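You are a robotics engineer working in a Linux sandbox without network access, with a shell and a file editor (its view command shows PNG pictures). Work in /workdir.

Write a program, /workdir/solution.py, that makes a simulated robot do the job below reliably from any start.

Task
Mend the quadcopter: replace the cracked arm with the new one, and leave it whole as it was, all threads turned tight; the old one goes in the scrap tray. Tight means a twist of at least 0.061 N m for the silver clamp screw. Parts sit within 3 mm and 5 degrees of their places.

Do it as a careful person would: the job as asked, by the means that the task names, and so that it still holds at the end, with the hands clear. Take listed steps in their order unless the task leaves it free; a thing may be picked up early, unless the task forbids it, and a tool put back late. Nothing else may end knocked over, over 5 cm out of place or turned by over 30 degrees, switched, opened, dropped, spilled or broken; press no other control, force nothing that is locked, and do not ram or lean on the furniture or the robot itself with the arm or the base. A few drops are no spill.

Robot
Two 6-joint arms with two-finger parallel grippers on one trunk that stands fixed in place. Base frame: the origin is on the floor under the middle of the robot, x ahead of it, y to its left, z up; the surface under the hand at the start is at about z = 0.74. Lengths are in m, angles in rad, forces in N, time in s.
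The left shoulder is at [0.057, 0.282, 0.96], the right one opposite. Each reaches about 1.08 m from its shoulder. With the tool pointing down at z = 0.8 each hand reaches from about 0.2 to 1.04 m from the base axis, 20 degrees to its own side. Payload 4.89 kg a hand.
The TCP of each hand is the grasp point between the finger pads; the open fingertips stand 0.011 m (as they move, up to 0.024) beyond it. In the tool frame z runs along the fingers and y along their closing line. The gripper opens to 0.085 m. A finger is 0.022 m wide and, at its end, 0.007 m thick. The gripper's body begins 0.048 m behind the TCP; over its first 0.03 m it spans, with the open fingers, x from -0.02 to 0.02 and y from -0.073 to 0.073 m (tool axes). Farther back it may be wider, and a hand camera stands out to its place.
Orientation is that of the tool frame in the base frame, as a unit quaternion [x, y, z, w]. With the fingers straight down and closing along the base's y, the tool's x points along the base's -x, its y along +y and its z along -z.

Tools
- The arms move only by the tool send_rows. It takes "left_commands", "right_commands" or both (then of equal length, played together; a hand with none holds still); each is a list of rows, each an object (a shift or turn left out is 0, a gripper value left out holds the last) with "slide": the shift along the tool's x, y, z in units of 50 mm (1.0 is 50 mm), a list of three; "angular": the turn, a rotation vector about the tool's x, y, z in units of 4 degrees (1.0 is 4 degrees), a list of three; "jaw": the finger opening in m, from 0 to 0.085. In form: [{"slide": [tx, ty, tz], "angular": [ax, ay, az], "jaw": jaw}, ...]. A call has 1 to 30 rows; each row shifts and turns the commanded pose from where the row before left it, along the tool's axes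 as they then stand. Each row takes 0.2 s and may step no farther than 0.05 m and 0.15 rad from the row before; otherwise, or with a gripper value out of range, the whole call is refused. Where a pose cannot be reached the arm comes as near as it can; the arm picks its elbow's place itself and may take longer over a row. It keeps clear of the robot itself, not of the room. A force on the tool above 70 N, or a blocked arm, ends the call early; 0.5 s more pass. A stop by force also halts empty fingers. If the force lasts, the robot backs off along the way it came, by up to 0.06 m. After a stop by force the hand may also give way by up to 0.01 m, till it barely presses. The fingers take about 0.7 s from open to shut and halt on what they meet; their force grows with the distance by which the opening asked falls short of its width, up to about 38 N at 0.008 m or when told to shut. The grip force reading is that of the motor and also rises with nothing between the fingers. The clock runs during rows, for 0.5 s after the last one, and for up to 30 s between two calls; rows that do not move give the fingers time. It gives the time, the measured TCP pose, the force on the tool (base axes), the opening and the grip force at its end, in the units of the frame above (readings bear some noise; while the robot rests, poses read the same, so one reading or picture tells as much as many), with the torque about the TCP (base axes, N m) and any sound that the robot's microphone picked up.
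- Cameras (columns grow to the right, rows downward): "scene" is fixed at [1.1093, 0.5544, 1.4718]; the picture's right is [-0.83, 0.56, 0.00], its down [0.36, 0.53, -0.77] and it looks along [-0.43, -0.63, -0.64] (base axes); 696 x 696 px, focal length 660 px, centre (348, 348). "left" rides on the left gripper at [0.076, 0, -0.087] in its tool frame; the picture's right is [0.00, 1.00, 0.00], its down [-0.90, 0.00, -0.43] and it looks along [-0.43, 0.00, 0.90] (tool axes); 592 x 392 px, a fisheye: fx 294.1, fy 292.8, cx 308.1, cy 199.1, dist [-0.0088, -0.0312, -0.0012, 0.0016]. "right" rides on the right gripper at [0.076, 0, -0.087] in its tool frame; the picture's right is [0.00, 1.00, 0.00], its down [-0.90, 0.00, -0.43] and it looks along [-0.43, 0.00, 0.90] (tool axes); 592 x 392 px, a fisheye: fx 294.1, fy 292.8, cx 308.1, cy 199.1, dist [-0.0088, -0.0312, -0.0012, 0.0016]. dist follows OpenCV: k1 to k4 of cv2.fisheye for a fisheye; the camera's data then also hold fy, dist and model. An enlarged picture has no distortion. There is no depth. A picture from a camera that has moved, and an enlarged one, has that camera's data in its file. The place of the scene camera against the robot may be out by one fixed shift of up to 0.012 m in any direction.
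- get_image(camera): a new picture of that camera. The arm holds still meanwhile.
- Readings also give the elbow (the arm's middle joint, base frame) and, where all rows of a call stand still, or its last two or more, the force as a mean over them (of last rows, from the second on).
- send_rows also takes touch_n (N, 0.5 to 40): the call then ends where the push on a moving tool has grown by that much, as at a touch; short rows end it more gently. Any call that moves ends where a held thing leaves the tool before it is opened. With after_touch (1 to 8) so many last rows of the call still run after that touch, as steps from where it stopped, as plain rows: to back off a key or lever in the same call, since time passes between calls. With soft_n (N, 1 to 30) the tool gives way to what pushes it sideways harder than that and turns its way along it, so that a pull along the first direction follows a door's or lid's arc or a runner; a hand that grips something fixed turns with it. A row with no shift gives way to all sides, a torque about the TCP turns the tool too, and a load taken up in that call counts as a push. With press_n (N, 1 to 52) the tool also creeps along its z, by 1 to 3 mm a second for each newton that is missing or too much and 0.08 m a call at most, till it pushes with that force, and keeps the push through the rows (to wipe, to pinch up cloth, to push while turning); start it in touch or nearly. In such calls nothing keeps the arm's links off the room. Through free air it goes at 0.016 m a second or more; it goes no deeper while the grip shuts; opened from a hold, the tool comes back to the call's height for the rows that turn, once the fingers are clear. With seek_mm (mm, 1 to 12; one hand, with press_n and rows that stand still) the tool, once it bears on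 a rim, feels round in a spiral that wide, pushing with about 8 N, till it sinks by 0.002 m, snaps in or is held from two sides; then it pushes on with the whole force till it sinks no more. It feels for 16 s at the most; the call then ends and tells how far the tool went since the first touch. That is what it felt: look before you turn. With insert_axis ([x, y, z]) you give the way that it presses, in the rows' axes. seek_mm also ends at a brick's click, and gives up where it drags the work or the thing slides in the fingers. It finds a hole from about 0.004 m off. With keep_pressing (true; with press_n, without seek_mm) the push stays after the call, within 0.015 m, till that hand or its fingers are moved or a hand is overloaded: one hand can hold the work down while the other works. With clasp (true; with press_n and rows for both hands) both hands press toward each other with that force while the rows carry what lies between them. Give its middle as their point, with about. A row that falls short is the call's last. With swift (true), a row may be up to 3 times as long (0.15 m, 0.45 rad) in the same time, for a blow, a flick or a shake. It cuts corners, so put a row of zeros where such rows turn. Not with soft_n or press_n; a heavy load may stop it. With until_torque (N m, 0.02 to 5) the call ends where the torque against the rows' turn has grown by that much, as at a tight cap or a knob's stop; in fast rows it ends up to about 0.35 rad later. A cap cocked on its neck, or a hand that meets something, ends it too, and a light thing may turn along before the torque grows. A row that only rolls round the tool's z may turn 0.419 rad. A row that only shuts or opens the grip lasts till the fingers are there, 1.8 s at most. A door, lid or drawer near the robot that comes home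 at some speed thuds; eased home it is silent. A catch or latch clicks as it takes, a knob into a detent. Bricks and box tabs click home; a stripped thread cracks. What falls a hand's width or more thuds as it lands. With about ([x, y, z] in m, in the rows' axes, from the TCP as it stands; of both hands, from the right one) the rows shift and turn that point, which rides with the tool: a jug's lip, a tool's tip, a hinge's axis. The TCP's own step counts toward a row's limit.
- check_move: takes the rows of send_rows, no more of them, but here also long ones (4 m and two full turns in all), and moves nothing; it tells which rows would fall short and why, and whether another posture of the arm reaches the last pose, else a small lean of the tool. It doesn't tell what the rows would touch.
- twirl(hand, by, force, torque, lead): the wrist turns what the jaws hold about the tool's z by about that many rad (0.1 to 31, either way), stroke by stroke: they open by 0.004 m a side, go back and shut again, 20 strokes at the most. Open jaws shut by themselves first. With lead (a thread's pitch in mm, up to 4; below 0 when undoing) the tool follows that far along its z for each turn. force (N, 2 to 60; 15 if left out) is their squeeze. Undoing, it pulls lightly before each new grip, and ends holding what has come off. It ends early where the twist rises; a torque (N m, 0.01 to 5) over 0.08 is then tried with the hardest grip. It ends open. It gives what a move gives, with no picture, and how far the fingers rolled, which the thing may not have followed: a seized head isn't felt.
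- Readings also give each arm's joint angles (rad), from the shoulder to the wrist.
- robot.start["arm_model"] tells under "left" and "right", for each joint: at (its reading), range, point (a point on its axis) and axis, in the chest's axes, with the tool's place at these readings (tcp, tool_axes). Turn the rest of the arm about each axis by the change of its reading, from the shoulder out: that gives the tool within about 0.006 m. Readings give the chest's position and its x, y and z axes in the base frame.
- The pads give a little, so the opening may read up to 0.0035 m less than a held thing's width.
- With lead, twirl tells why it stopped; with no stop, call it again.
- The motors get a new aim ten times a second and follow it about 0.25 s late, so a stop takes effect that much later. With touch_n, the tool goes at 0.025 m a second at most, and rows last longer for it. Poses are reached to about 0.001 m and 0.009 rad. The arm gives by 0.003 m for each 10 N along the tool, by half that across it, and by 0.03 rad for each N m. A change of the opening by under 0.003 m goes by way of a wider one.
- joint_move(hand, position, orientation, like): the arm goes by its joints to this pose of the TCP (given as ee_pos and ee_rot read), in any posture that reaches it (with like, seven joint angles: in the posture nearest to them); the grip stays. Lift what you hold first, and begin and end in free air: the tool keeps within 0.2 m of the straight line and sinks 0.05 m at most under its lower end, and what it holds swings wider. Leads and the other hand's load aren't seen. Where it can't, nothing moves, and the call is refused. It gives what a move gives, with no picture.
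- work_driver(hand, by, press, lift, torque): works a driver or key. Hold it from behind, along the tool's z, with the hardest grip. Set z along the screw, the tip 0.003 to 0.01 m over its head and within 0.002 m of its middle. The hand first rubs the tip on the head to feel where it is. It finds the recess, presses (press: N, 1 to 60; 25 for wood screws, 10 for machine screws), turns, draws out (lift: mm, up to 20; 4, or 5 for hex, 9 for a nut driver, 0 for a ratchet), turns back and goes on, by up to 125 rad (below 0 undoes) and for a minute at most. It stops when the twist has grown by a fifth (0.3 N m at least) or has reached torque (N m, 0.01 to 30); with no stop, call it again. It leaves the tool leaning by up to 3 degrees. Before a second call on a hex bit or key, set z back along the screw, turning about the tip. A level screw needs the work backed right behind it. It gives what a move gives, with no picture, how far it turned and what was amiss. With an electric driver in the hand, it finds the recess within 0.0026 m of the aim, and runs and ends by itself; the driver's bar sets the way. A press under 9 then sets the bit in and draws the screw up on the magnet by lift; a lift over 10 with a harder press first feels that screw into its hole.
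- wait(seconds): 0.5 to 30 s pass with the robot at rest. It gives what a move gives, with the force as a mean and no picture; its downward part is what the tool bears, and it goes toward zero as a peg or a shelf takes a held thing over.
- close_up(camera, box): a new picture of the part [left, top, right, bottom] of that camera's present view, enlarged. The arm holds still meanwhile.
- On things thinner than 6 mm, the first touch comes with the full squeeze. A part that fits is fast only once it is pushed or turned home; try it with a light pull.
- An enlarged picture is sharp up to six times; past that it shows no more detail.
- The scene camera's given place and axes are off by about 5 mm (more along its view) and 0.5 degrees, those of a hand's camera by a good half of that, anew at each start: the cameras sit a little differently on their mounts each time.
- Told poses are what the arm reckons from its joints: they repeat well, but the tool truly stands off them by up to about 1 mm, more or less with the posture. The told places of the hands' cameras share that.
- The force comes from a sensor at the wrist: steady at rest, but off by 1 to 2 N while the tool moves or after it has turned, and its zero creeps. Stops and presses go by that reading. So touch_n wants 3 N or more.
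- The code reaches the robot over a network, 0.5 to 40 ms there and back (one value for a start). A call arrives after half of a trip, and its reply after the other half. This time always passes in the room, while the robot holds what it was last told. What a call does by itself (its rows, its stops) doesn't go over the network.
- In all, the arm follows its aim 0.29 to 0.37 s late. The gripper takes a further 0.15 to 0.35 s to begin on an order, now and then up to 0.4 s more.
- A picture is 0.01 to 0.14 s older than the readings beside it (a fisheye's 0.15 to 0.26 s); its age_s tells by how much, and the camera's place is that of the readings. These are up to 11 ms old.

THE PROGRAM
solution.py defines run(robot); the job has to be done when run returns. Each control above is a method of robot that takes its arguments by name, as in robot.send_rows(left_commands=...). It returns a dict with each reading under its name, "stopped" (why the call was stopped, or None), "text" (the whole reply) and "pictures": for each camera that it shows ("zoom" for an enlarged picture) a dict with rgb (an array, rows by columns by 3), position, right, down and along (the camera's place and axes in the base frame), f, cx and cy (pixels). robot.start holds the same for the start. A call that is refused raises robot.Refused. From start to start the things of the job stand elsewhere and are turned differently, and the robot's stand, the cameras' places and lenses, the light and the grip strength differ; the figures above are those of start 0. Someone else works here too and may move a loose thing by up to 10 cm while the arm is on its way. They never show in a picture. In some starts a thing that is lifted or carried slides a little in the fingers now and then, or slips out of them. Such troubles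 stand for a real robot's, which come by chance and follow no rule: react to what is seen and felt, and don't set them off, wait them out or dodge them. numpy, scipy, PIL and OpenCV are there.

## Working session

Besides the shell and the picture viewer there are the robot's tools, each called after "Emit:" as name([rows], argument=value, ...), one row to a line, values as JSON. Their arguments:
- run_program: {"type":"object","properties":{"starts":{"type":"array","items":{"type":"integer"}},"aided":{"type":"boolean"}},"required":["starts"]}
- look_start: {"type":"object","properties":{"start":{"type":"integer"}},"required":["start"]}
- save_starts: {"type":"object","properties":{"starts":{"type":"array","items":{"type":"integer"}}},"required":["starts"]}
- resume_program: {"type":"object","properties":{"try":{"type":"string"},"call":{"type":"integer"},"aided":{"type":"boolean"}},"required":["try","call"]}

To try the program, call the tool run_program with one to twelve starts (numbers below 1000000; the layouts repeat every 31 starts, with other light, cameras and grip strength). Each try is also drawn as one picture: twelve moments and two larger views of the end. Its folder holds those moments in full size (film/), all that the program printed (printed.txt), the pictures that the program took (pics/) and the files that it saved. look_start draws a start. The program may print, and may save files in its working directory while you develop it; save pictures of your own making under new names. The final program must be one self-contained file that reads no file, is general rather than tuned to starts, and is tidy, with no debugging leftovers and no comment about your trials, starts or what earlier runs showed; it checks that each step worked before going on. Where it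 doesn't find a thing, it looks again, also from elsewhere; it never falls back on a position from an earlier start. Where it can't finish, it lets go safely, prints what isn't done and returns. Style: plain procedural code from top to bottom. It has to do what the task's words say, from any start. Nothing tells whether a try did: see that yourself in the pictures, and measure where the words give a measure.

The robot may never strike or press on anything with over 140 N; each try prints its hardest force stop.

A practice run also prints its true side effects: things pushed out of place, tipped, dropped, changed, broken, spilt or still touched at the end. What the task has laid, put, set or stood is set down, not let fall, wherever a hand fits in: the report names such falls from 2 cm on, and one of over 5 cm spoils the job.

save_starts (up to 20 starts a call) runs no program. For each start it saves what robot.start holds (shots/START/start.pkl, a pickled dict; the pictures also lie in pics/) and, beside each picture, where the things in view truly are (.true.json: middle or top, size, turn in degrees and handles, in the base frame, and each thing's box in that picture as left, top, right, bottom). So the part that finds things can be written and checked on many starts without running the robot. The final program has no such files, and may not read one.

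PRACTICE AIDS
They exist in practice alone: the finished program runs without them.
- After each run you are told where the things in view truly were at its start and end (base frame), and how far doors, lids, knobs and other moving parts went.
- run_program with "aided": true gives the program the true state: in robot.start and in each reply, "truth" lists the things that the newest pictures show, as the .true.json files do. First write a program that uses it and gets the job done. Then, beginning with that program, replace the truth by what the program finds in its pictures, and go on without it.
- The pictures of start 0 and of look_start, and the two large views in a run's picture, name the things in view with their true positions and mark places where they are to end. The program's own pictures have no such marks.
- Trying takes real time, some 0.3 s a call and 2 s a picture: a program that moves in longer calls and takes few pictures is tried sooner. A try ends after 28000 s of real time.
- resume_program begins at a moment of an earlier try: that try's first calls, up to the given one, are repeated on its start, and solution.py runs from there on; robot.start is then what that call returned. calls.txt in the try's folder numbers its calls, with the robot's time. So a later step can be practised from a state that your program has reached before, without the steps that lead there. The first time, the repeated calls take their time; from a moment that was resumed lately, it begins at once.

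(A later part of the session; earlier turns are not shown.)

```bash
cd /workdir && cat src/c_job.py
```

```text
# ---------------------------------------------------------------- the quadcopter

HEAD_TOP = 16 * MM
PART_WIDTH = 16 * MM


def stow_hand(bot, hand):
    working, bot.hand = bot.hand, hand
    move(bot, shift(0.35, 0.55 if hand == "left" else -0.55, bot.table + SURVEY_HEIGHT))
    bot.hand = working


def suits(hand, seat):
    roll, spare, _ = posture(hand, raised(seat, 0.06))
    return abs(roll) < WRIST_LIMIT and spare > 0.012


def calibrate_camera(bot):
    """Looks at the clamp from all round to learn how the camera sits on its mount."""
    views = []
    marks = spots([-21, 21], [10], 11)
    for roll, ahead, height in ((0, 0.02, 0.12), (0, 0, 0.06), (2.1, 0, 0.06), (-2.1, 0, 0.06), (-2.8, 0.07, 0.07)):
        move(bot, reachable(bot, rolled_to(bot, raised(bot.seat, height), roll) @ shift(ahead)), jaw=0.06)
        picture = zoom(bot, bot.seat, SCREWED_CLAMP, 0.02)
        guesses = [raised(bot.seat, z) for z in (-0.006, 0, 0.006)]
        pose, share = best_fit(picture, SCREWED_CLAMP, guesses, 0.014, 0.03, rise=0.01)
        if share > 0.5:
            views.append((picture, project(picture, carry(pose, marks))))
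    if len(views) < 4:
        return False

    def unpack(values):
        return (nudge(np.eye(4), values[:6] * np.repeat([0.003, 0.005], 3)),
                bot.seat @ shift(*values[6:9] * 0.01) @ turn(z=values[9] * 0.1))

    def errors(values):
        mount, seat = unpack(values)
        misses = [(project(dict(picture, pose=picture["pose"] @ mount), carry(seat, marks)) - pixels) / picture["f"]
                  for picture, pixels in views]
        return np.r_[np.ravel(misses) / 0.001, values]

    solution = least_squares(errors, np.zeros(10))
    if np.abs(solution.fun[:-10]).max() > 6:
        return False
    mount, bot.seat = unpack(solution.x)
    bot.mount = bot.mount @ mount
    return True


def feel_height(bot):
    """Touches a screw's head, since pictures alone mix up the height of the camera and of the work."""
    head = reachable(bot, bot.seat @ shift(SCREWS[0] * MM, 0, HEAD_TOP + FINGERTIP))
    move(bot, raised(head, 0.016), jaw=0.003)
    if not lower(bot, raised(head, -0.014)):
        return False
    error = hand_pose(bot)[2, 3] - head[2, 3]
    camera = hand_pose(bot) @ bot.camera
    bot.mount = bot.mount @ between(camera, raised(camera, error))
    bot.seat = raised(bot.seat, error)
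    bot.table = bot.seat[2, 3] - SEAT_HEIGHT
    rise(bot, 0.02)
    return True


def find_cracked_arm(bot):
    stow_hand(bot, "right")
    for _ in range(3):
        bot.seat = None
        bot.seat, _ = locate(bot, "quadcopter")
        if bot.hand == "left" and not suits("left", bot.seat) and suits("right", bot.seat):
            stow_hand(bot, "left")
            bot.hand, bot.mount = "right", np.eye(4)
        elif calibrate_camera(bot) and feel_height(bot):
            return
    raise RuntimeError("the clamp could not be measured")


def measure_seat(bot, shape):
    """Measures the seat anew, as the quadcopter has some play on its board. Tells whether it was seen."""
    seat, share = measure(bot, shape, bot.seat, 0.004, 0.04)
    if share < 0.45:
        move(bot, reachable(bot, bot.seat @ shift(0.09, 0, 0.09)), step=0.02)
        seat, share = measure(bot, shape, bot.seat, 0.02, 0.25)
    if share < 0.45:
        return False
    bot.seat = at_height(seat, bot.seat[2, 3])
    return True


def look_at_clamp(bot):
    travel_near(bot, reachable(bot, bot.seat @ shift(0.03, 0, 0.065)))
    if not measure_seat(bot, np.vstack([RAILS, CLAMP])):
        raise RuntimeError("the clamp is no longer in its place")


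def travel_near(bot, goal, jaw=None):
    """Goes straight to a pose close by, else over the top."""
    (move if distance(hand_pose(bot), goal) < 0.08 else travel)(bot, goal, jaw=jaw)


# ---------------------------------------------------------------- the screws

HEAD_WIDTH = 7.7 * MM
HEAD_OPENING = 13.5 * MM
STROKE = 5.7
LEAD = 0.8 * MM / (2 * np.pi)
TIGHT = 0.075


def straddle(bot, x):
    """Puts the open fingertips on either side of a screw's head. Gives that pose."""
    for _ in range(3):
        look_at_clamp(bot)
        head = rolled_to(bot, bot.seat @ shift(x * MM, 0, HEAD_TOP - 4 * MM + FINGERTIP), 0)
        arrive(bot, raised(head, 0.018), jaw=HEAD_OPENING)
        lower(bot, head)
        if hand_pose(bot)[2, 3] - head[2, 3] < 2 * MM:
            return head
        rise(bot, 0.02)
    raise RuntimeError("the fingers do not get round a screw's head")


def stroke(bot, head, start, angle, pace=0.41, **options):
    """Takes the head with the wrist rolled to start and turns it, following its thread."""
    send(bot, [{"jaw": HEAD_OPENING}] + roll_rows(start - wrist_roll(bot, hand_pose(bot))))
    climb = LEAD * angle
    rows = line_rows(hand_pose(bot), raised(head, max(0, -climb)) @ turn(z=start)) + [{"jaw": 0.0}]
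    if options:
        send(bot, rows)
        rows = []
    half = roll_rows(angle / 2, pace)
    follow = line_rows(head, raised(head, climb))
    return send(bot, rows + (half + follow if angle > 0 else follow + half) + half, **options)


def leave_screw(bot):
    set_jaw(bot, HEAD_OPENING)
    rise(bot, 0.02)


def undo_screw(bot, x, strokes):
    head = straddle(bot, x)
    for _ in range(strokes + 4):
        stroke(bot, head, -STROKE / 2, STROKE)
        if grips(bot, HEAD_WIDTH):
            strokes -= 1
            head = raised(head, 0.3 * MM)
            if strokes <= 0 and lifts_freely(bot, 4 * MM, 1.8):
                rise(bot, -3 * MM)
                leave_screw(bot)
                return
    raise RuntimeError("a screw does not come free")


def feels_tight(bot, head):
    """Tries the twist in short strokes, allowing for how the sensor drifts as the wrist rolls."""
    idle = []
    for angle in (-0.8, 0.7):
        send(bot, [{"jaw": HEAD_OPENING}] + roll_rows(angle - wrist_roll(bot, hand_pose(bot))))
        idle.append(reading(bot, "ft_torque")[2])
    drift = (idle[0] - idle[1]) / 1.5
    limit = float(TIGHT + max(0.6 * drift, 0.1 * drift))
    return any(stroke(bot, head, start, -0.7, 0.09, until_torque=limit) and grips(bot, HEAD_WIDTH)
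               for start in (0.7, 0.35, 0.0))


def drive_screw(bot, x, strokes):
    """Turns a screw in until the fingertips slip on its head. Tells whether it then feels tight."""
    head = straddle(bot, x)
    for _ in range(strokes):
        stroke(bot, head, STROKE / 2, -STROKE)
    tight = feels_tight(bot, head)
    leave_screw(bot)
    return tight


def head_is_down(bot, x):
    """Looks at a head from the side, where one that stood high would seem to be off its hole."""
    move(bot, raised(hand_pose(bot), 0.008), jaw=0.06, step=0.001)
    picture = zoom(bot, bot.seat, CLAMP)
    clamp, _ = fit(picture, CLAMP, bot.seat, 0.004, 0.04)
    head, share = fit(picture, HEADS[x], clamp, 0.004, 0)
    return share > 0.4 and distance(head, clamp) < 1 * MM


def undo_screws(bot, strokes=5):
    for x in SCREWS:
        undo_screw(bot, x, strokes)


def tighten_screws(bot):
    tight = [any(drive_screw(bot, x, strokes) and head_is_down(bot, x) for strokes in (6, 3, 3)) for x in SCREWS[::-1]]
    if not all(tight):
        raise RuntimeError(f"{tight.count(False)} of the screws did not prove tight")


# ---------------------------------------------------------------- handling parts

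def front(bot, side=0.0):
    """A place on the table in front of the seat."""
    return rolled_to(bot, bot.seat @ shift(0.2, side, -SEAT_HEIGHT), 0)


def crosswise(bot, pose):
    return min(pose @ turn(z=np.pi / 2), pose @ turn(z=-np.pi / 2), key=lambda at: abs(wrist_roll(bot, at)))


def take(bot, grip, width, room=5 * MM):
    """Comes in along the fingers and shuts them if they get there. Tells whether they hold that width."""
    arrive(bot, grip @ shift(z=0.032), jaw=width + room)
    lower(bot, grip)
    if distance(hand_pose(bot), grip) < 5 * MM:
        set_jaw(bot, 0.0)
    return grips(bot, width)


def set_down(bot, pose):
    """Lowers what is held until it touches, at about that pose of the hand."""
    if not lower(bot, raised(pose, -0.02)) and holds(bot):
        raise RuntimeError("there is nothing to set the part down on")


def release(bot, by=0.04):
    if holds(bot):
        bot.near = hand_pose(bot)
    set_jaw(bot, min(0.085, float(reading(bot, "width")) + 0.01))
    rise(bot, by)


def swing_upright(bot, lying, upright, point, side, width):
    """Takes a part that lies on its side at a point of it, with the hand aslant, and stands it upright."""
    aslant = shift(*np.array(point) * [MM, side * MM, MM]) @ turn(x=-0.96 * side) @ turn(z=np.pi / 2 * side)
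    grip, down = (pose @ aslant @ shift(z=FINGERTIP) for pose in (lying, upright))
    move(bot, raised(grip @ shift(z=0.04), 0.05), jaw=width + 0.014)
    if take(bot, grip, width, 0.014):
        rise(bot, 0.03, step=0.008)
        send(bot, line_rows(hand_pose(bot), raised(down, 0.025), 0.008) + REST)
        if holds(bot):
            set_down(bot, down)
    release(bot, 0.06)


def in_hand(bot, shape, held, slants=(0.0,)):
    """Measures how a held part sits in the hand; None if it isn't there."""
    if not grips(bot, PART_WIDTH):
        return None
    hand = hand_pose(bot)
    picture = zoom(bot, hand @ held, shape)
    pads = hand @ shift(z=4 * MM - FINGERTIP)
    guesses = [pads @ turn(y=slant) @ between(pads, hand @ held) for slant in slants]
    pose, share = best_fit(picture, shape, guesses, 0.008, 0.02, rise=0.002, pitch=0.05)
    return between(hand, pose) if share > 0.5 else None


def lower_onto_pin(bot, held):
    """Lowers a held part onto the seat, feeling round a little if it catches. Gives the gap that is left."""
    home = bot.seat @ np.linalg.inv(held)
    for x, y in ((0, 0), (0.6, 0), (-0.6, 0), (0, 0.6), (0, -0.6), (0, 0)):
        aim = home @ shift(x * MM, y * MM)
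        arrive(bot, raised(aim, 0.016), step=0.008)
        lower(bot, raised(aim, -0.004), force=5)
        gap = hand_pose(bot)[2, 3] - home[2, 3]
        if gap < 2 * MM or not grips(bot, PART_WIDTH):
            break
    return gap


def is_seated(bot, shape):
    measure_seat(bot, FILLED_SEAT)
    pose, share = measure(bot, shape, bot.seat, 0.004, 0.1, rise=0.003, pitch=0.01)
    off = between(bot.seat, pose)
    return share > 0.5 and np.linalg.norm(off[:3, 3]) < 2.5 * MM and np.linalg.norm(rotvec(off)) < 0.06


# ---------------------------------------------------------------- the clamp

CLAMP_GRIP = shift(z=4 * MM + FINGERTIP)
CLAMP_LENGTH = 42 * MM


def carry_clamp(bot, goal):
    """Carries the clamp to over a pose, just high enough for its screws. Tells whether it is still held."""
    height = (raised(bot.seat, 0.025) @ CLAMP_GRIP)[2, 3]
    for pose, step in ((hand_pose(bot), 0.006), (reachable(bot, goal), 0.012)):
        if holds(bot):
            move(bot, at_height(pose, height), step=step)
    return holds(bot)


def park_clamp(bot, goal):
    if carry_clamp(bot, goal):
        set_down(bot, reachable(bot, goal))
    release(bot)


def move_by_ends(bot, clamp, place):
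    """Brings a loose clamp to a place, for which the fingers need no room beside it. Gives where it is then."""
    grip = crosswise(bot, clamp @ shift(y=-7.5 * MM * np.sign(between(clamp, bot.seat)[1, 3])) @ CLAMP_GRIP)
    move(bot, raised(grip, 0.06))
    if take(bot, grip, CLAMP_LENGTH):
        park_clamp(bot, place @ between(clamp, grip))
        return place
    release(bot)
    return clamp


def take_clamp(bot, clamp):
    """Tells whether the fingers got the clamp across its middle. If they found no room, moves it to where there is."""
    if take(bot, reachable(bot, clamp @ CLAMP_GRIP), PART_WIDTH):
        return True
    release(bot)
    if distance(clamp, bot.seat) > 0.015:
        move_by_ends(bot, clamp, bot.spot)
    return False


def head_side(picture, clamp):
    """The side of a tipped clamp with the screws' heads, which shine in stripes along them and have no ribs."""
    def stripes(y, *across):
        points = spots(np.r_[-17:-8.9:0.5, 9:17.1:0.5], y + np.linspace(-1.5, 1.5, 13), 10)[::2]
        pixels, beside = (project(picture, carry(pose, points)) for pose in (clamp, clamp @ shift(*across)))
        return contrast(picture, pixels[None], beside - pixels, np.zeros_like(points)).mean()

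    return np.sign(max(np.r_[-22:-7, 8:23], key=lambda y: stripes(y, 0.3 * MM, 0) - stripes(y, 0, 0.3 * MM)))


def stand_clamp_up(bot, clamp, heads):
    """Brings a tipped clamp to a free place or, if it lies there, stands it up. Gives where it is then."""
    place = front(bot, 0.12 * bot.free_side)
    place = rolled_to(bot, place, 2.9 * round(wrist_roll(bot, bot.seat) / np.pi))
    if distance(clamp, place) > 0.04:
        return move_by_ends(bot, clamp, place)
    lying = clamp @ shift(0, -5.5 * MM * heads, 8 * MM) @ turn(x=-np.pi / 2 * heads)
    swing_upright(bot, lying, place, (0, -0.7, 10), -heads, CLAMP_LENGTH)
    return place


def find_clamp(bot, clamp):
    """Measures the clamp where it should be, else looks for it. Keeps its ends the same way round."""
    enough = 0.6
    for _ in range(8):
        clamp = clamp if between(bot.seat, clamp)[0, 0] > 0 else clamp @ turn(z=np.pi)
        travel_near(bot, reachable(bot, at_height(clamp @ shift(0.03), bot.table + 0.095)))
        picture = zoom(bot, clamp, CLAMP)
        guesses = [at_height(clamp, bot.table + z) for z in (0, BOARD_HEIGHT, SEAT_HEIGHT, SEAT_HEIGHT + 0.008)]
        upright, share = best_fit(picture, CLAMP, guesses, 0.01, 0.2, rise=0.003)
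        tipped, tipped_share = best_fit(picture, TIPPED_CLAMP, guesses[:2], 0.01, 0.2, rise=0.001)
        if tipped_share > max(share, 0.6):
            clamp, enough = stand_clamp_up(bot, tipped, head_side(picture, tipped)), 0.6
        elif share > enough:
            return upright
        else:
            clamp, enough = locate(bot, "clamp", bot.near)[0], 0.3
    raise RuntimeError("the clamp does not stand upright")


def set_clamp_aside(bot):
    """Stands the clamp, with its screws in it, on the freer side of the arm."""
    def spot(side):
        return bot.seat @ shift(0, 0.07 * side, BOARD_HEIGHT - SEAT_HEIGHT)

    move(bot, reachable(bot, bot.seat @ shift(0.04, 0, 0.1)))
    picture, room = snap(bot), spots(range(-30, 31, 10), [0, 10, 20, 30], 0)
    bot.free_side = min((-1, 1), key=lambda side: coverage(picture, "dark", carry(spot(side), room)))
    bot.spot = spot(bot.free_side)
    look_at_clamp(bot)
    clamp = bot.seat
    for _ in range(5):
        if take_clamp(bot, clamp) and (distance(clamp, bot.seat) > 0.01 or lifts_freely(bot, 8 * MM, 3.5)):
            park_clamp(bot, bot.spot @ CLAMP_GRIP)
            clamp = bot.spot
        elif holds(bot):
            release(bot)
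            undo_screws(bot, 1)
        clamp = find_clamp(bot, clamp)
        if distance(clamp, bot.spot) < 0.025:
            return
    raise RuntimeError("the clamp could not be set aside")


def put_clamp_back(bot):
    clamp = bot.spot
    for _ in range(6):
        clamp = find_clamp(bot, clamp)
        if take_clamp(bot, clamp) and carry_clamp(bot, bot.seat):
            held = in_hand(bot, CLAMP, np.linalg.inv(CLAMP_GRIP))
            if held is None:
                park_clamp(bot, bot.spot @ CLAMP_GRIP)
                continue
            lower_onto_pin(bot, held)
            clamp = bot.seat
        release(bot)
        travel_near(bot, reachable(bot, bot.seat @ shift(0.03, 0, 0.065)))
        if is_seated(bot, CLAMP):
            return
    raise RuntimeError("the clamp does not sit on the arm")


# ---------------------------------------------------------------- the arms

ARM_GRIP_HEIGHT = FINGERTIP - 10 * MM
ARM_LYING = shift(-41 * MM, 0, 8.6 * MM) @ turn(y=-0.105)
ARM_ENDS = np.array([[-25, 0, -6], [90, 0, -18], [90, 0, 34], [90, 14, 0], [90, -14, 0]]) * MM
MOTOR_WIDTH = 28 * MM
OVER_SEAT = 0.046
OVER_MOTORS = 0.07
OVER_TRAY = 0.115  # leaves room for the arm's heavy end to swing down in the fingers


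def arm_grips(bot, picture, arm, lie):
    """Poses and openings of the hand for a loose arm: across its plate where there is room, else at an end."""
    def crowding(x):
        beside = carry(arm, spots(range(x - 12, x + 13, 4), [12, 16, 20], 0))
        wider = carry(arm, spots(range(x - 18, x + 19, 6), [20, 28, 36], 0))
        beside[:, 2], wider[:, 2] = bot.table + 0.012, bot.table + 0.03
        return (coverage(picture, "wood", beside) + coverage(picture, "green", beside)
                + coverage(picture, "red", wider) + abs(x - 45) / 1000)

    def across(x):
        return shift(x * MM, 0, ARM_GRIP_HEIGHT), 0.028 if lie.angle else 0.024

    first = min((36, 45, 51, 57), key=crowding)
    motor = shift(*carry(arm_rolled(lie.angle), np.array([0.09, 0, 0.014])) + (FINGERTIP - 0.008) * UP)
    motor = between(arm, crosswise(bot, arm @ motor))
    return [across(first), across(57 if first < 50 else 36), (motor, MOTOR_WIDTH + 0.014), across(-10)]


def look_at_arm(bot, arm, lie):
    travel(bot, reachable(bot, arm @ shift(0.08, 0, 0.1)), jaw=0.024)
    picture = zoom(bot, arm, lie.shape)
    return (picture, *best_fit(picture, lie.shape, both_ways(arm, lie), 0.01, 0.08, **lie.play))


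def pick_arm(bot, arm, lie):
    """Picks up a loose arm. Gives how it sits in the hand, or None if the fingers did not get it."""
    bot.near = arm
    picture, arm, share = look_at_arm(bot, arm, lie)
    if share * likeness(picture, lie.look, arm) < 0.02:
        return None
    for along, opening in arm_grips(bot, picture, arm, lie):
        move(bot, reachable(bot, arm @ along) @ shift(z=0.075), jaw=opening)
        move(bot, reachable(bot, arm @ along) @ shift(z=0.04), step=0.02, touch_n=8)
        arm, share = measure(bot, lie.shape, arm, 0.005, 0.04, **lie.play)
        if share < (0.15 if lie.angle else 0.35):
            break
        grip = reachable(bot, arm @ along)
        arrive(bot, grip @ shift(z=0.036))
        if lower(bot, grip):
            rise(bot, 0.5 * MM)
        if between(grip, hand_pose(bot))[2, 3] < 6 * MM:
            set_jaw(bot, 0.0)
            held = between(hand_pose(bot), arm)
            bot.load = carry(held @ arm_rolled(lie.angle), ARM_ENDS)
            if holds(bot) and lifts_freely(bot, 8 * MM, 4.5):
                rise(bot, 0.02 if between(bot.seat, grip)[0, 3] > 0.03 else 0.07, step=0.006)
                return held
            release(bot)
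            break
        move(bot, grip @ shift(z=0.075), step=0.02)
    return None


def clearance(bot, pose):
    """How high the held arm's lowest end is over the table at a pose of the hand."""
    return carry(pose, bot.load)[:, 2].min() - bot.table


def carry_arm(bot, goal, height, onward_height):
    """Carries the held arm to over a pose, turning it in front of the quadcopter. Tells whether it is still held."""
    start, ahead = hand_pose(bot), front(bot)[:3, 3]
    for pose, level in ((start, height), (shift(*ahead - start[:3, 3]) @ start, height),
                        (shift(*ahead - goal[:3, 3]) @ goal, onward_height), (goal, onward_height)):
        for _ in range(3):
            pose = reachable(bot, raised(pose, level - clearance(bot, pose)))
        if holds(bot):
            move(bot, pose, step=0.03)
    return holds(bot)


def lay_down(bot, place, held, height):
    down = reachable(bot, place @ np.linalg.inv(held))
    if carry_arm(bot, down, height, height):
        set_down(bot, down)
        release(bot)


def lift_cracked_arm(bot):
    along = shift(45 * MM, 0, ARM_GRIP_HEIGHT)
    for _ in range(3):
        travel_near(bot, raised(bot.seat @ along, 0.045))
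        measure_seat(bot, FILLED_SEAT)
        if take(bot, bot.seat @ along, PART_WIDTH, 0.01) and all(lifts_freely(bot, 9 * MM, 3.5) for _ in range(2)):
            bot.load = carry(np.linalg.inv(along), ARM_ENDS)
            return np.linalg.inv(along)
        release(bot)
    raise RuntimeError("the cracked arm does not come out")


def find_tray(bot, near):
    tray, _ = locate(bot, "scrap tray", near)
    return min(tray, tray @ turn(z=np.pi), key=lambda pose: abs(wrist_roll(bot, pose)))


def tray_is_at(bot, tray):
    """Whether the tray shows just inside where its rim should be, where the hand does not hide that."""
    ahead = carry(between(hand_pose(bot), tray), TRAY[:, :3])[:, 0]
    rim = TRAY[np.argsort(np.abs(ahead + 0.03))[:30], None]
    inside = np.array([carry(tray, rim[..., :3] - inset * MM * rim[..., 3:6]) for inset in range(0, 21, 4)])
    return coverage(snap(bot), "red", inside).max(0).mean() > 0.7


def lay_in_tray(bot, tray, held):
    """Lays the held arm in the tray, or out of the way if the tray is not seen and felt to be under it."""
    down = reachable(bot, raised(tray, 4 * MM) @ ARM_LYING @ np.linalg.inv(held))
    if carry_arm(bot, down, OVER_MOTORS, OVER_TRAY) and tray_is_at(bot, tray):
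        set_down(bot, down)
        if clearance(bot, hand_pose(bot)) < 0.02:
            release(bot, 0.06)
    if holds(bot):
        lay_down(bot, front(bot, -0.11 * np.sign(between(bot.seat, tray)[1, 3])) @ ARM_LYING, held, OVER_TRAY)


def lies_in(tray, arm):
    return np.all(np.abs(carry(between(tray, arm), ARM_ENDS[:2])[:, :2]) < [0.094, 0.046])


def scrap_cracked_arm(bot):
    tray = find_tray(bot, None)
    held = lift_cracked_arm(bot)
    for _ in range(10):
        if holds(bot):
            lay_in_tray(bot, tray, held)
        tray = find_tray(bot, tray)
        seen = sightings(bot, bot.lens, WAYS["cracked arm"], tray[:3, 3], 0.15)
        arm, lie = seen[0] if seen and lies_in(tray, seen[0][0]) else locate(bot, "cracked arm", bot.near)
        if lies_in(tray, arm):
            bot.filled_tray = tray
            return
        held = pick_arm(bot, arm, lie)
    raise RuntimeError("the cracked arm does not lie in the tray")


def stand_arm_up(bot, arm, lie):
    """Takes an arm that lies on its side by the motor and swings it onto its foot."""
    _, arm, share = look_at_arm(bot, arm, lie)
    if share > 0.3:
        lying = arm @ arm_rolled(np.clip(lie.angle, -1.6, 1.6))
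        swing_upright(bot, lying, front(bot) @ ARM_LYING, (90, -4, 13), np.sign(lie.angle), MOTOR_WIDTH)


def seat_new_arm(bot, held):
    """Puts the held arm in the seat, if the fingers are clear of its root. Tells whether it sits there."""
    held = shift(held[0, 3], 0, held[2, 3]) @ turn(y=rotvec(held)[1])
    waiting = reachable(bot, bot.seat @ shift(0.05, 0, 0.028) @ np.linalg.inv(held))
    if held[0, 3] > -0.033 or not carry_arm(bot, waiting, OVER_SEAT, OVER_SEAT):
        return False
    move(bot, waiting, touch_n=6)
    measure_seat(bot, EMPTY_SEAT)
    held = in_hand(bot, ARM_ROOT, held, (0.0, -0.15, 0.15))
    if held is None or held[0, 3] > -0.033 or abs(rotvec(held)[1]) > 0.2:
        return False
    blocked = move(bot, raised(bot.seat, 0.022) @ np.linalg.inv(held), step=0.012, touch_n=6)
    if blocked or lower_onto_pin(bot, held) > 2 * MM:
        return False
    release(bot)
    return is_seated(bot, ARM)


def fit_new_arm(bot):
    bot.near = aside = front(bot) @ ARM_LYING
    for _ in range(12):
        arm, lie = locate(bot, "new arm", bot.near)
        if 0 < abs(lie.angle) < 2 and distance(arm, aside) < 0.05 and abs(wrist_roll(bot, arm)) < 0.5:
            stand_arm_up(bot, arm, lie)
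            continue
        held = pick_arm(bot, arm, lie)
        if grips(bot, PART_WIDTH) and abs(lie.angle) < 1 and seat_new_arm(bot, held):
            return
        if holds(bot):
            upside_down = abs(lie.angle) > 2 and reading(bot, "width") > 0.012
            lay_down(bot, aside @ turn(x=0.7 * upside_down), held, OVER_SEAT)
    raise RuntimeError("the new arm does not sit in its place")


# ---------------------------------------------------------------- the job

def let_go(bot):
    """Sets down whatever is held, opens the fingers and lifts the hand clear."""
    if holds(bot):
        lower(bot, at_height(hand_pose(bot), bot.table + FINGERTIP))
        set_jaw(bot, min(0.085, float(reading(bot, "width")) + 0.007))
    rise(bot, max(0.0, bot.table + 0.2 - hand_pose(bot)[2, 3]), step=0.03)


def run(robot):
    bot = SimpleNamespace(robot=robot, now=robot.start, hand="left", mount=np.eye(4), table=0.74, jolts=0,
                          seat=None, spot=None, free_side=None, load=None, near=None, filled_tray=None)
    steps = [("find the cracked arm", find_cracked_arm),
             ("undo the screws", undo_screws),
             ("take off the clamp", set_clamp_aside),
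             ("lay the cracked arm in the tray", scrap_cracked_arm),
             ("fit the new arm", fit_new_arm),
             ("put the clamp back", put_clamp_back),
             ("tighten the screws", tighten_screws)]
    for index, (_, step) in enumerate(steps):
        try:
            step(bot)
        except Exception as trouble:
            print(f"Stopped, as {trouble}. Not done: {', '.join(name for name, _ in steps[index:])}.")
            break
    else:
        print("The new arm is fitted, both screws are tight and the cracked arm lies in the tray.")
    try:
        let_go(bot)
    except (RuntimeError, robot.Refused) as trouble:
        print(f"The hand is not clear, as {trouble}.")
```

```bash
cd /workdir && cat src/b_motion.py
```

```text
# ---------------------------------------------------------------- moving
# A hand's pose has its origin at the TCP, z up the fingers and x pointing away from its camera.

TOOL = np.diag([-1.0, 1.0, -1.0, 1.0])
FINGERTIP = 24 * MM
WRIST_LIMIT = 3.0
LEAN_LIMIT = 0.8
CLEAR_HEIGHT = 0.125
SURVEY_HEIGHT = 0.33
REST = [{"slide": [0, 0, 0]}] * 2


def reading(bot, name):
    return np.array(bot.now[f"{bot.hand}_{name}"])


def hand_pose(bot):
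    return shift(*reading(bot, "ee_pos")) @ turn(*Rotation.from_quat(reading(bot, "ee_rot")).as_rotvec()) @ TOOL


def posture(hand, pose):
    """How far the wrist is rolled at a pose of the hand, the reach to spare and the elbow's axis."""
    side = 1 if hand == "left" else -1
    wrist = pose[:3, 3] + 0.242 * pose[:3, 2] - [0.06, 0.42 * side, 0.96]
    bearing = np.arctan2(wrist[1], wrist[0]) + side * np.arcsin(min(1, 0.1333 / np.hypot(*wrist[:2])))
    axis = np.array([-np.sin(bearing), np.cos(bearing), 0])
    ahead = np.cross(axis, pose[:3, 2])
    span = np.linalg.norm(wrist - 0.0997 * ahead / np.linalg.norm(ahead) + side * 0.1333 * axis)
    return np.arctan2(axis @ pose[:3, 0], axis @ pose[:3, 1]), 0.8172 - span, axis


def wrist_roll(bot, pose):
    return posture(bot.hand, pose)[0]


def rolled_to(bot, pose, angle):
    return pose @ turn(z=angle - wrist_roll(bot, pose))


def reachable(bot, pose, pivot=None):
    """The pose, leaned about a point and rolled as little as the arm needs."""
    pivot = carry(pose, -FINGERTIP * UP) if pivot is None else pivot
    while pose[2, 2] > np.cos(LEAN_LIMIT):
        _, spare, axis = posture(bot.hand, pose)
        if spare > 0.012:
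            break
        pose = shift(*pivot) @ turn(*-np.radians(1) * axis) @ shift(*-pivot) @ pose
    return rolled_to(bot, pose, np.clip(wrist_roll(bot, pose), -WRIST_LIMIT, WRIST_LIMIT))


def roll_rows(angle, pace=0.41):
    count = int(np.ceil(abs(angle) / pace))
    return [{"angular": [0, 0, float(-angle / count / np.radians(4))]} for _ in range(count)]


def line_rows(start, goal, step=0.045):
    change = between(start, goal)
    angle = rotvec(change)
    count = int(np.ceil(max(1, np.linalg.norm(change[:3, 3]) / step, np.linalg.norm(angle) / 0.14)))
    return [{"slide": (carry(TOOL @ turn(*-angle * i / count), change[:3, 3]) / count / 0.05).tolist(),
             "angular": (carry(TOOL, angle) / count / np.radians(4)).tolist()} for i in range(count)]


def send(bot, rows, **options):
    """Plays rows. Tells whether they ended at a touch or a twist, and notes where a held thing was jolted or lost."""
    for first in range(0, len(rows), 30):
        loaded = holds(bot)
        bot.now = bot.robot.send_rows(**{f"{bot.hand}_commands": rows[first:first + 30]}, **options)
        why = bot.now["stopped"] or ""
        jolted = loaded and "passed its limit" in why and bot.jolts < 2
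        if jolted or "left the tool" in why:
            bot.jolts += int(jolted)
            bot.near = hand_pose(bot)
            break
        if "asked" in why:
            return True
        if why:
            raise RuntimeError(f"the hand met something ({why})")
    return False


def move(bot, *goals, step=0.045, jaw=None, **options):
    rows, start = [], hand_pose(bot)
    for goal in goals:
        roll = wrist_roll(bot, goal) - wrist_roll(bot, start)
        if abs(roll) > 0.3:
            rows += roll_rows(roll)
            start = start @ turn(z=roll)
        rows += line_rows(start, goal, step)
        start = goal
    if jaw is not None:
        rows[0]["jaw"] = jaw
    touched = send(bot, rows + REST, **options)
    if bot.now["stopped"] and not touched:
        return move(bot, *goals, step=step, jaw=jaw, **options)
    return touched


def raised(pose, by):
    return shift(z=by) @ pose


def at_height(pose, height):
    return raised(pose, height - pose[2, 3])


def travel(bot, goal, jaw=None):
    """Moves to a pose over the top of the things on the table."""
    clear = bot.table + CLEAR_HEIGHT
    tops = [reachable(bot, at_height(pose, clear)) for pose in (hand_pose(bot), goal) if pose[2, 3] < clear]
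    return move(bot, *tops, goal, jaw=jaw)


def arrive(bot, goal, step=0.02, jaw=None):
    """Moves straight to a pose and makes up for what the arm falls short."""
    for _ in range(3):
        move(bot, goal, step=step, jaw=jaw)
        if distance(hand_pose(bot), goal) < 0.35 * MM:
            break


def lower(bot, goal, force=3):
    """Goes gently toward a pose. Tells whether it touched on the way."""
    return move(bot, goal, step=2.5 * MM, touch_n=force)


def rise(bot, by, step=0.015):
    return move(bot, reachable(bot, raised(hand_pose(bot), by)), step=step)


def set_jaw(bot, opening):
    send(bot, [{"jaw": opening}])


def holds(bot):
    return reading(bot, "finger_force") > 5 and reading(bot, "width") > 2 * MM


def grips(bot, width):
    return holds(bot) and abs(reading(bot, "width") - width) < 2 * MM


def lifts_freely(bot, by, pull):
    """Lifts what is held a little, and puts it back if the quadcopter hangs on it with that pull."""
    send(bot, 2 * REST)
    start, before = hand_pose(bot), reading(bot, "ft_force")[2]
    send(bot, line_rows(start, raised(start, by), 2 * MM) + 3 * REST)
    if before - reading(bot, "ft_force")[2] < pull:
        return True
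    move(bot, start, step=2 * MM)
    return False


# ---------------------------------------------------------------- looking

def snap(bot):
    """The hand camera's whole picture."""
    bot.lens = develop(bot.robot.get_image(camera=bot.hand)["pictures"][bot.hand], bot.mount)
    bot.camera = between(hand_pose(bot), bot.lens["pose"])
    return bot.lens


def zoom(bot, pose, shape, margin=0.015):
    """An enlarged picture from the hand camera of where a shape is expected."""
    low, high = shape[:, :3].min(0), shape[:, :3].max(0)
    middle = carry(pose, (low + high) / 2)
    lens = dict(bot.lens, pose=hand_pose(bot) @ bot.camera)
    limits = np.array(lens["log"].shape[1::-1])
    half = lens["f"] * (np.linalg.norm(high - low) / 2 + margin) / np.linalg.norm(middle - lens["pose"][:3, 3])
    half = int(np.clip(half, 48, limits.min() // 2))
    x, y = np.clip(project(lens, middle), half, limits - half).astype(int).tolist()
    reply = bot.robot.close_up(camera=bot.hand, box=[x - half, y - half, x + half, y + half])
    return develop(reply["pictures"]["zoom"], bot.mount)


def measure(bot, shape, guess, reach, swing, **play):
    return fit(zoom(bot, guess, shape, reach + 0.006), shape, guess, reach, swing, **play)


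def survey(bot, place):
    """Takes a picture from high over a place on the table."""
    spot = np.array([place[0], place[1], bot.table])
    travel(bot, reachable(bot, rolled_to(bot, shift(*spot + SURVEY_HEIGHT * UP), 0), spot))
    return snap(bot)


def known_colours(bot):
    """Where the quadcopter and the filled tray show the colours that loose parts are known by."""
    if bot.seat is None:
        return {}
    known = carry(bot.seat, four_times(spots(range(-50, 101, 15), [5], 0))[22:])
    if bot.filled_tray is not None:
        known = np.vstack([known, carry(bot.filled_tray, spots(range(-72, 73, 24), [0, 26], 15))])
    return {"red": known, "orange": known, "green": np.vstack([known, carry(bot.seat, spots([-20, -5, 10], [5], 0))])}


def sightings(bot, picture, ways, around, radius):
    """The poses and ways in which a thing may lie in a picture, the likeliest first."""
    found = []
    for lie in ways:
        pose = search(picture, lie.look, raised(lie.resting, bot.table), around, radius, known_colours(bot))
        if pose is not None and (lie.resting[2, 3] <= SEAT_HEIGHT or distance(pose, bot.seat) < 0.05):
            found.append((pose, lie))
    return sorted(found, key=lambda pair: -likeness(picture, pair[1].look, pair[0]))


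def likely_places(bot, ways, near):
    """Where to look for a thing: where it was, where the scene camera sees it, then all over the table."""
    if near is not None:
        yield near[:3, 3]
    for places in ([(0.5, 0.25), (0.5, 0.0)], [(0.5, -0.25), (0.75, -0.25)], [(0.8, 0.0), (0.8, 0.25)]):
        scene = develop(bot.robot.get_image(camera="scene")["pictures"]["scene"])
        yield from [pose[:3, 3] for pose, _ in sightings(bot, scene, ways, (0.65, 0.0), 0.55)[:1]]
        yield from places


def both_ways(pose, lie):
    """A pose and the one turned end for end about the thing's coloured mark, which looks much the same."""
    mark = lie.look[0][2].mean(0)
    return [pose, pose @ shift(*mark) @ turn(z=np.pi) @ shift(*-mark)]


def locate(bot, name, near=None):
    """Finds a thing by its colours from high up, and makes sure of it by its outline. Gives its pose and way."""
    best, best_score = None, 0.05
    for place in likely_places(bot, WAYS[name], near):
        for radius in (0.3, 0.2, 0.15):
            seen = sightings(bot, survey(bot, place), WAYS[name], place, radius)
            if not seen or np.linalg.norm(seen[0][0][:2, 3] - place[:2]) < 0.07:
                break
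            place = seen[0][0][:3, 3]
        for guess, lie in seen[:3]:
            if likeness(bot.lens, lie.look, guess) < best_score:
                break
            picture = zoom(bot, guess, lie.shape, 0.035)
            for start in both_ways(guess, lie):
                pose, share = fit(picture, lie.shape, start, 0.012, 0.15, **lie.play)
                score = share * max(likeness(view, lie.look, pose) for view in (bot.lens, picture))
                if score > best_score:
                    best, best_score = (pose, lie), score
        if best_score > 0.2:
            break
    if best is None:
        raise RuntimeError(f"the {name} was not found")
    return best
```

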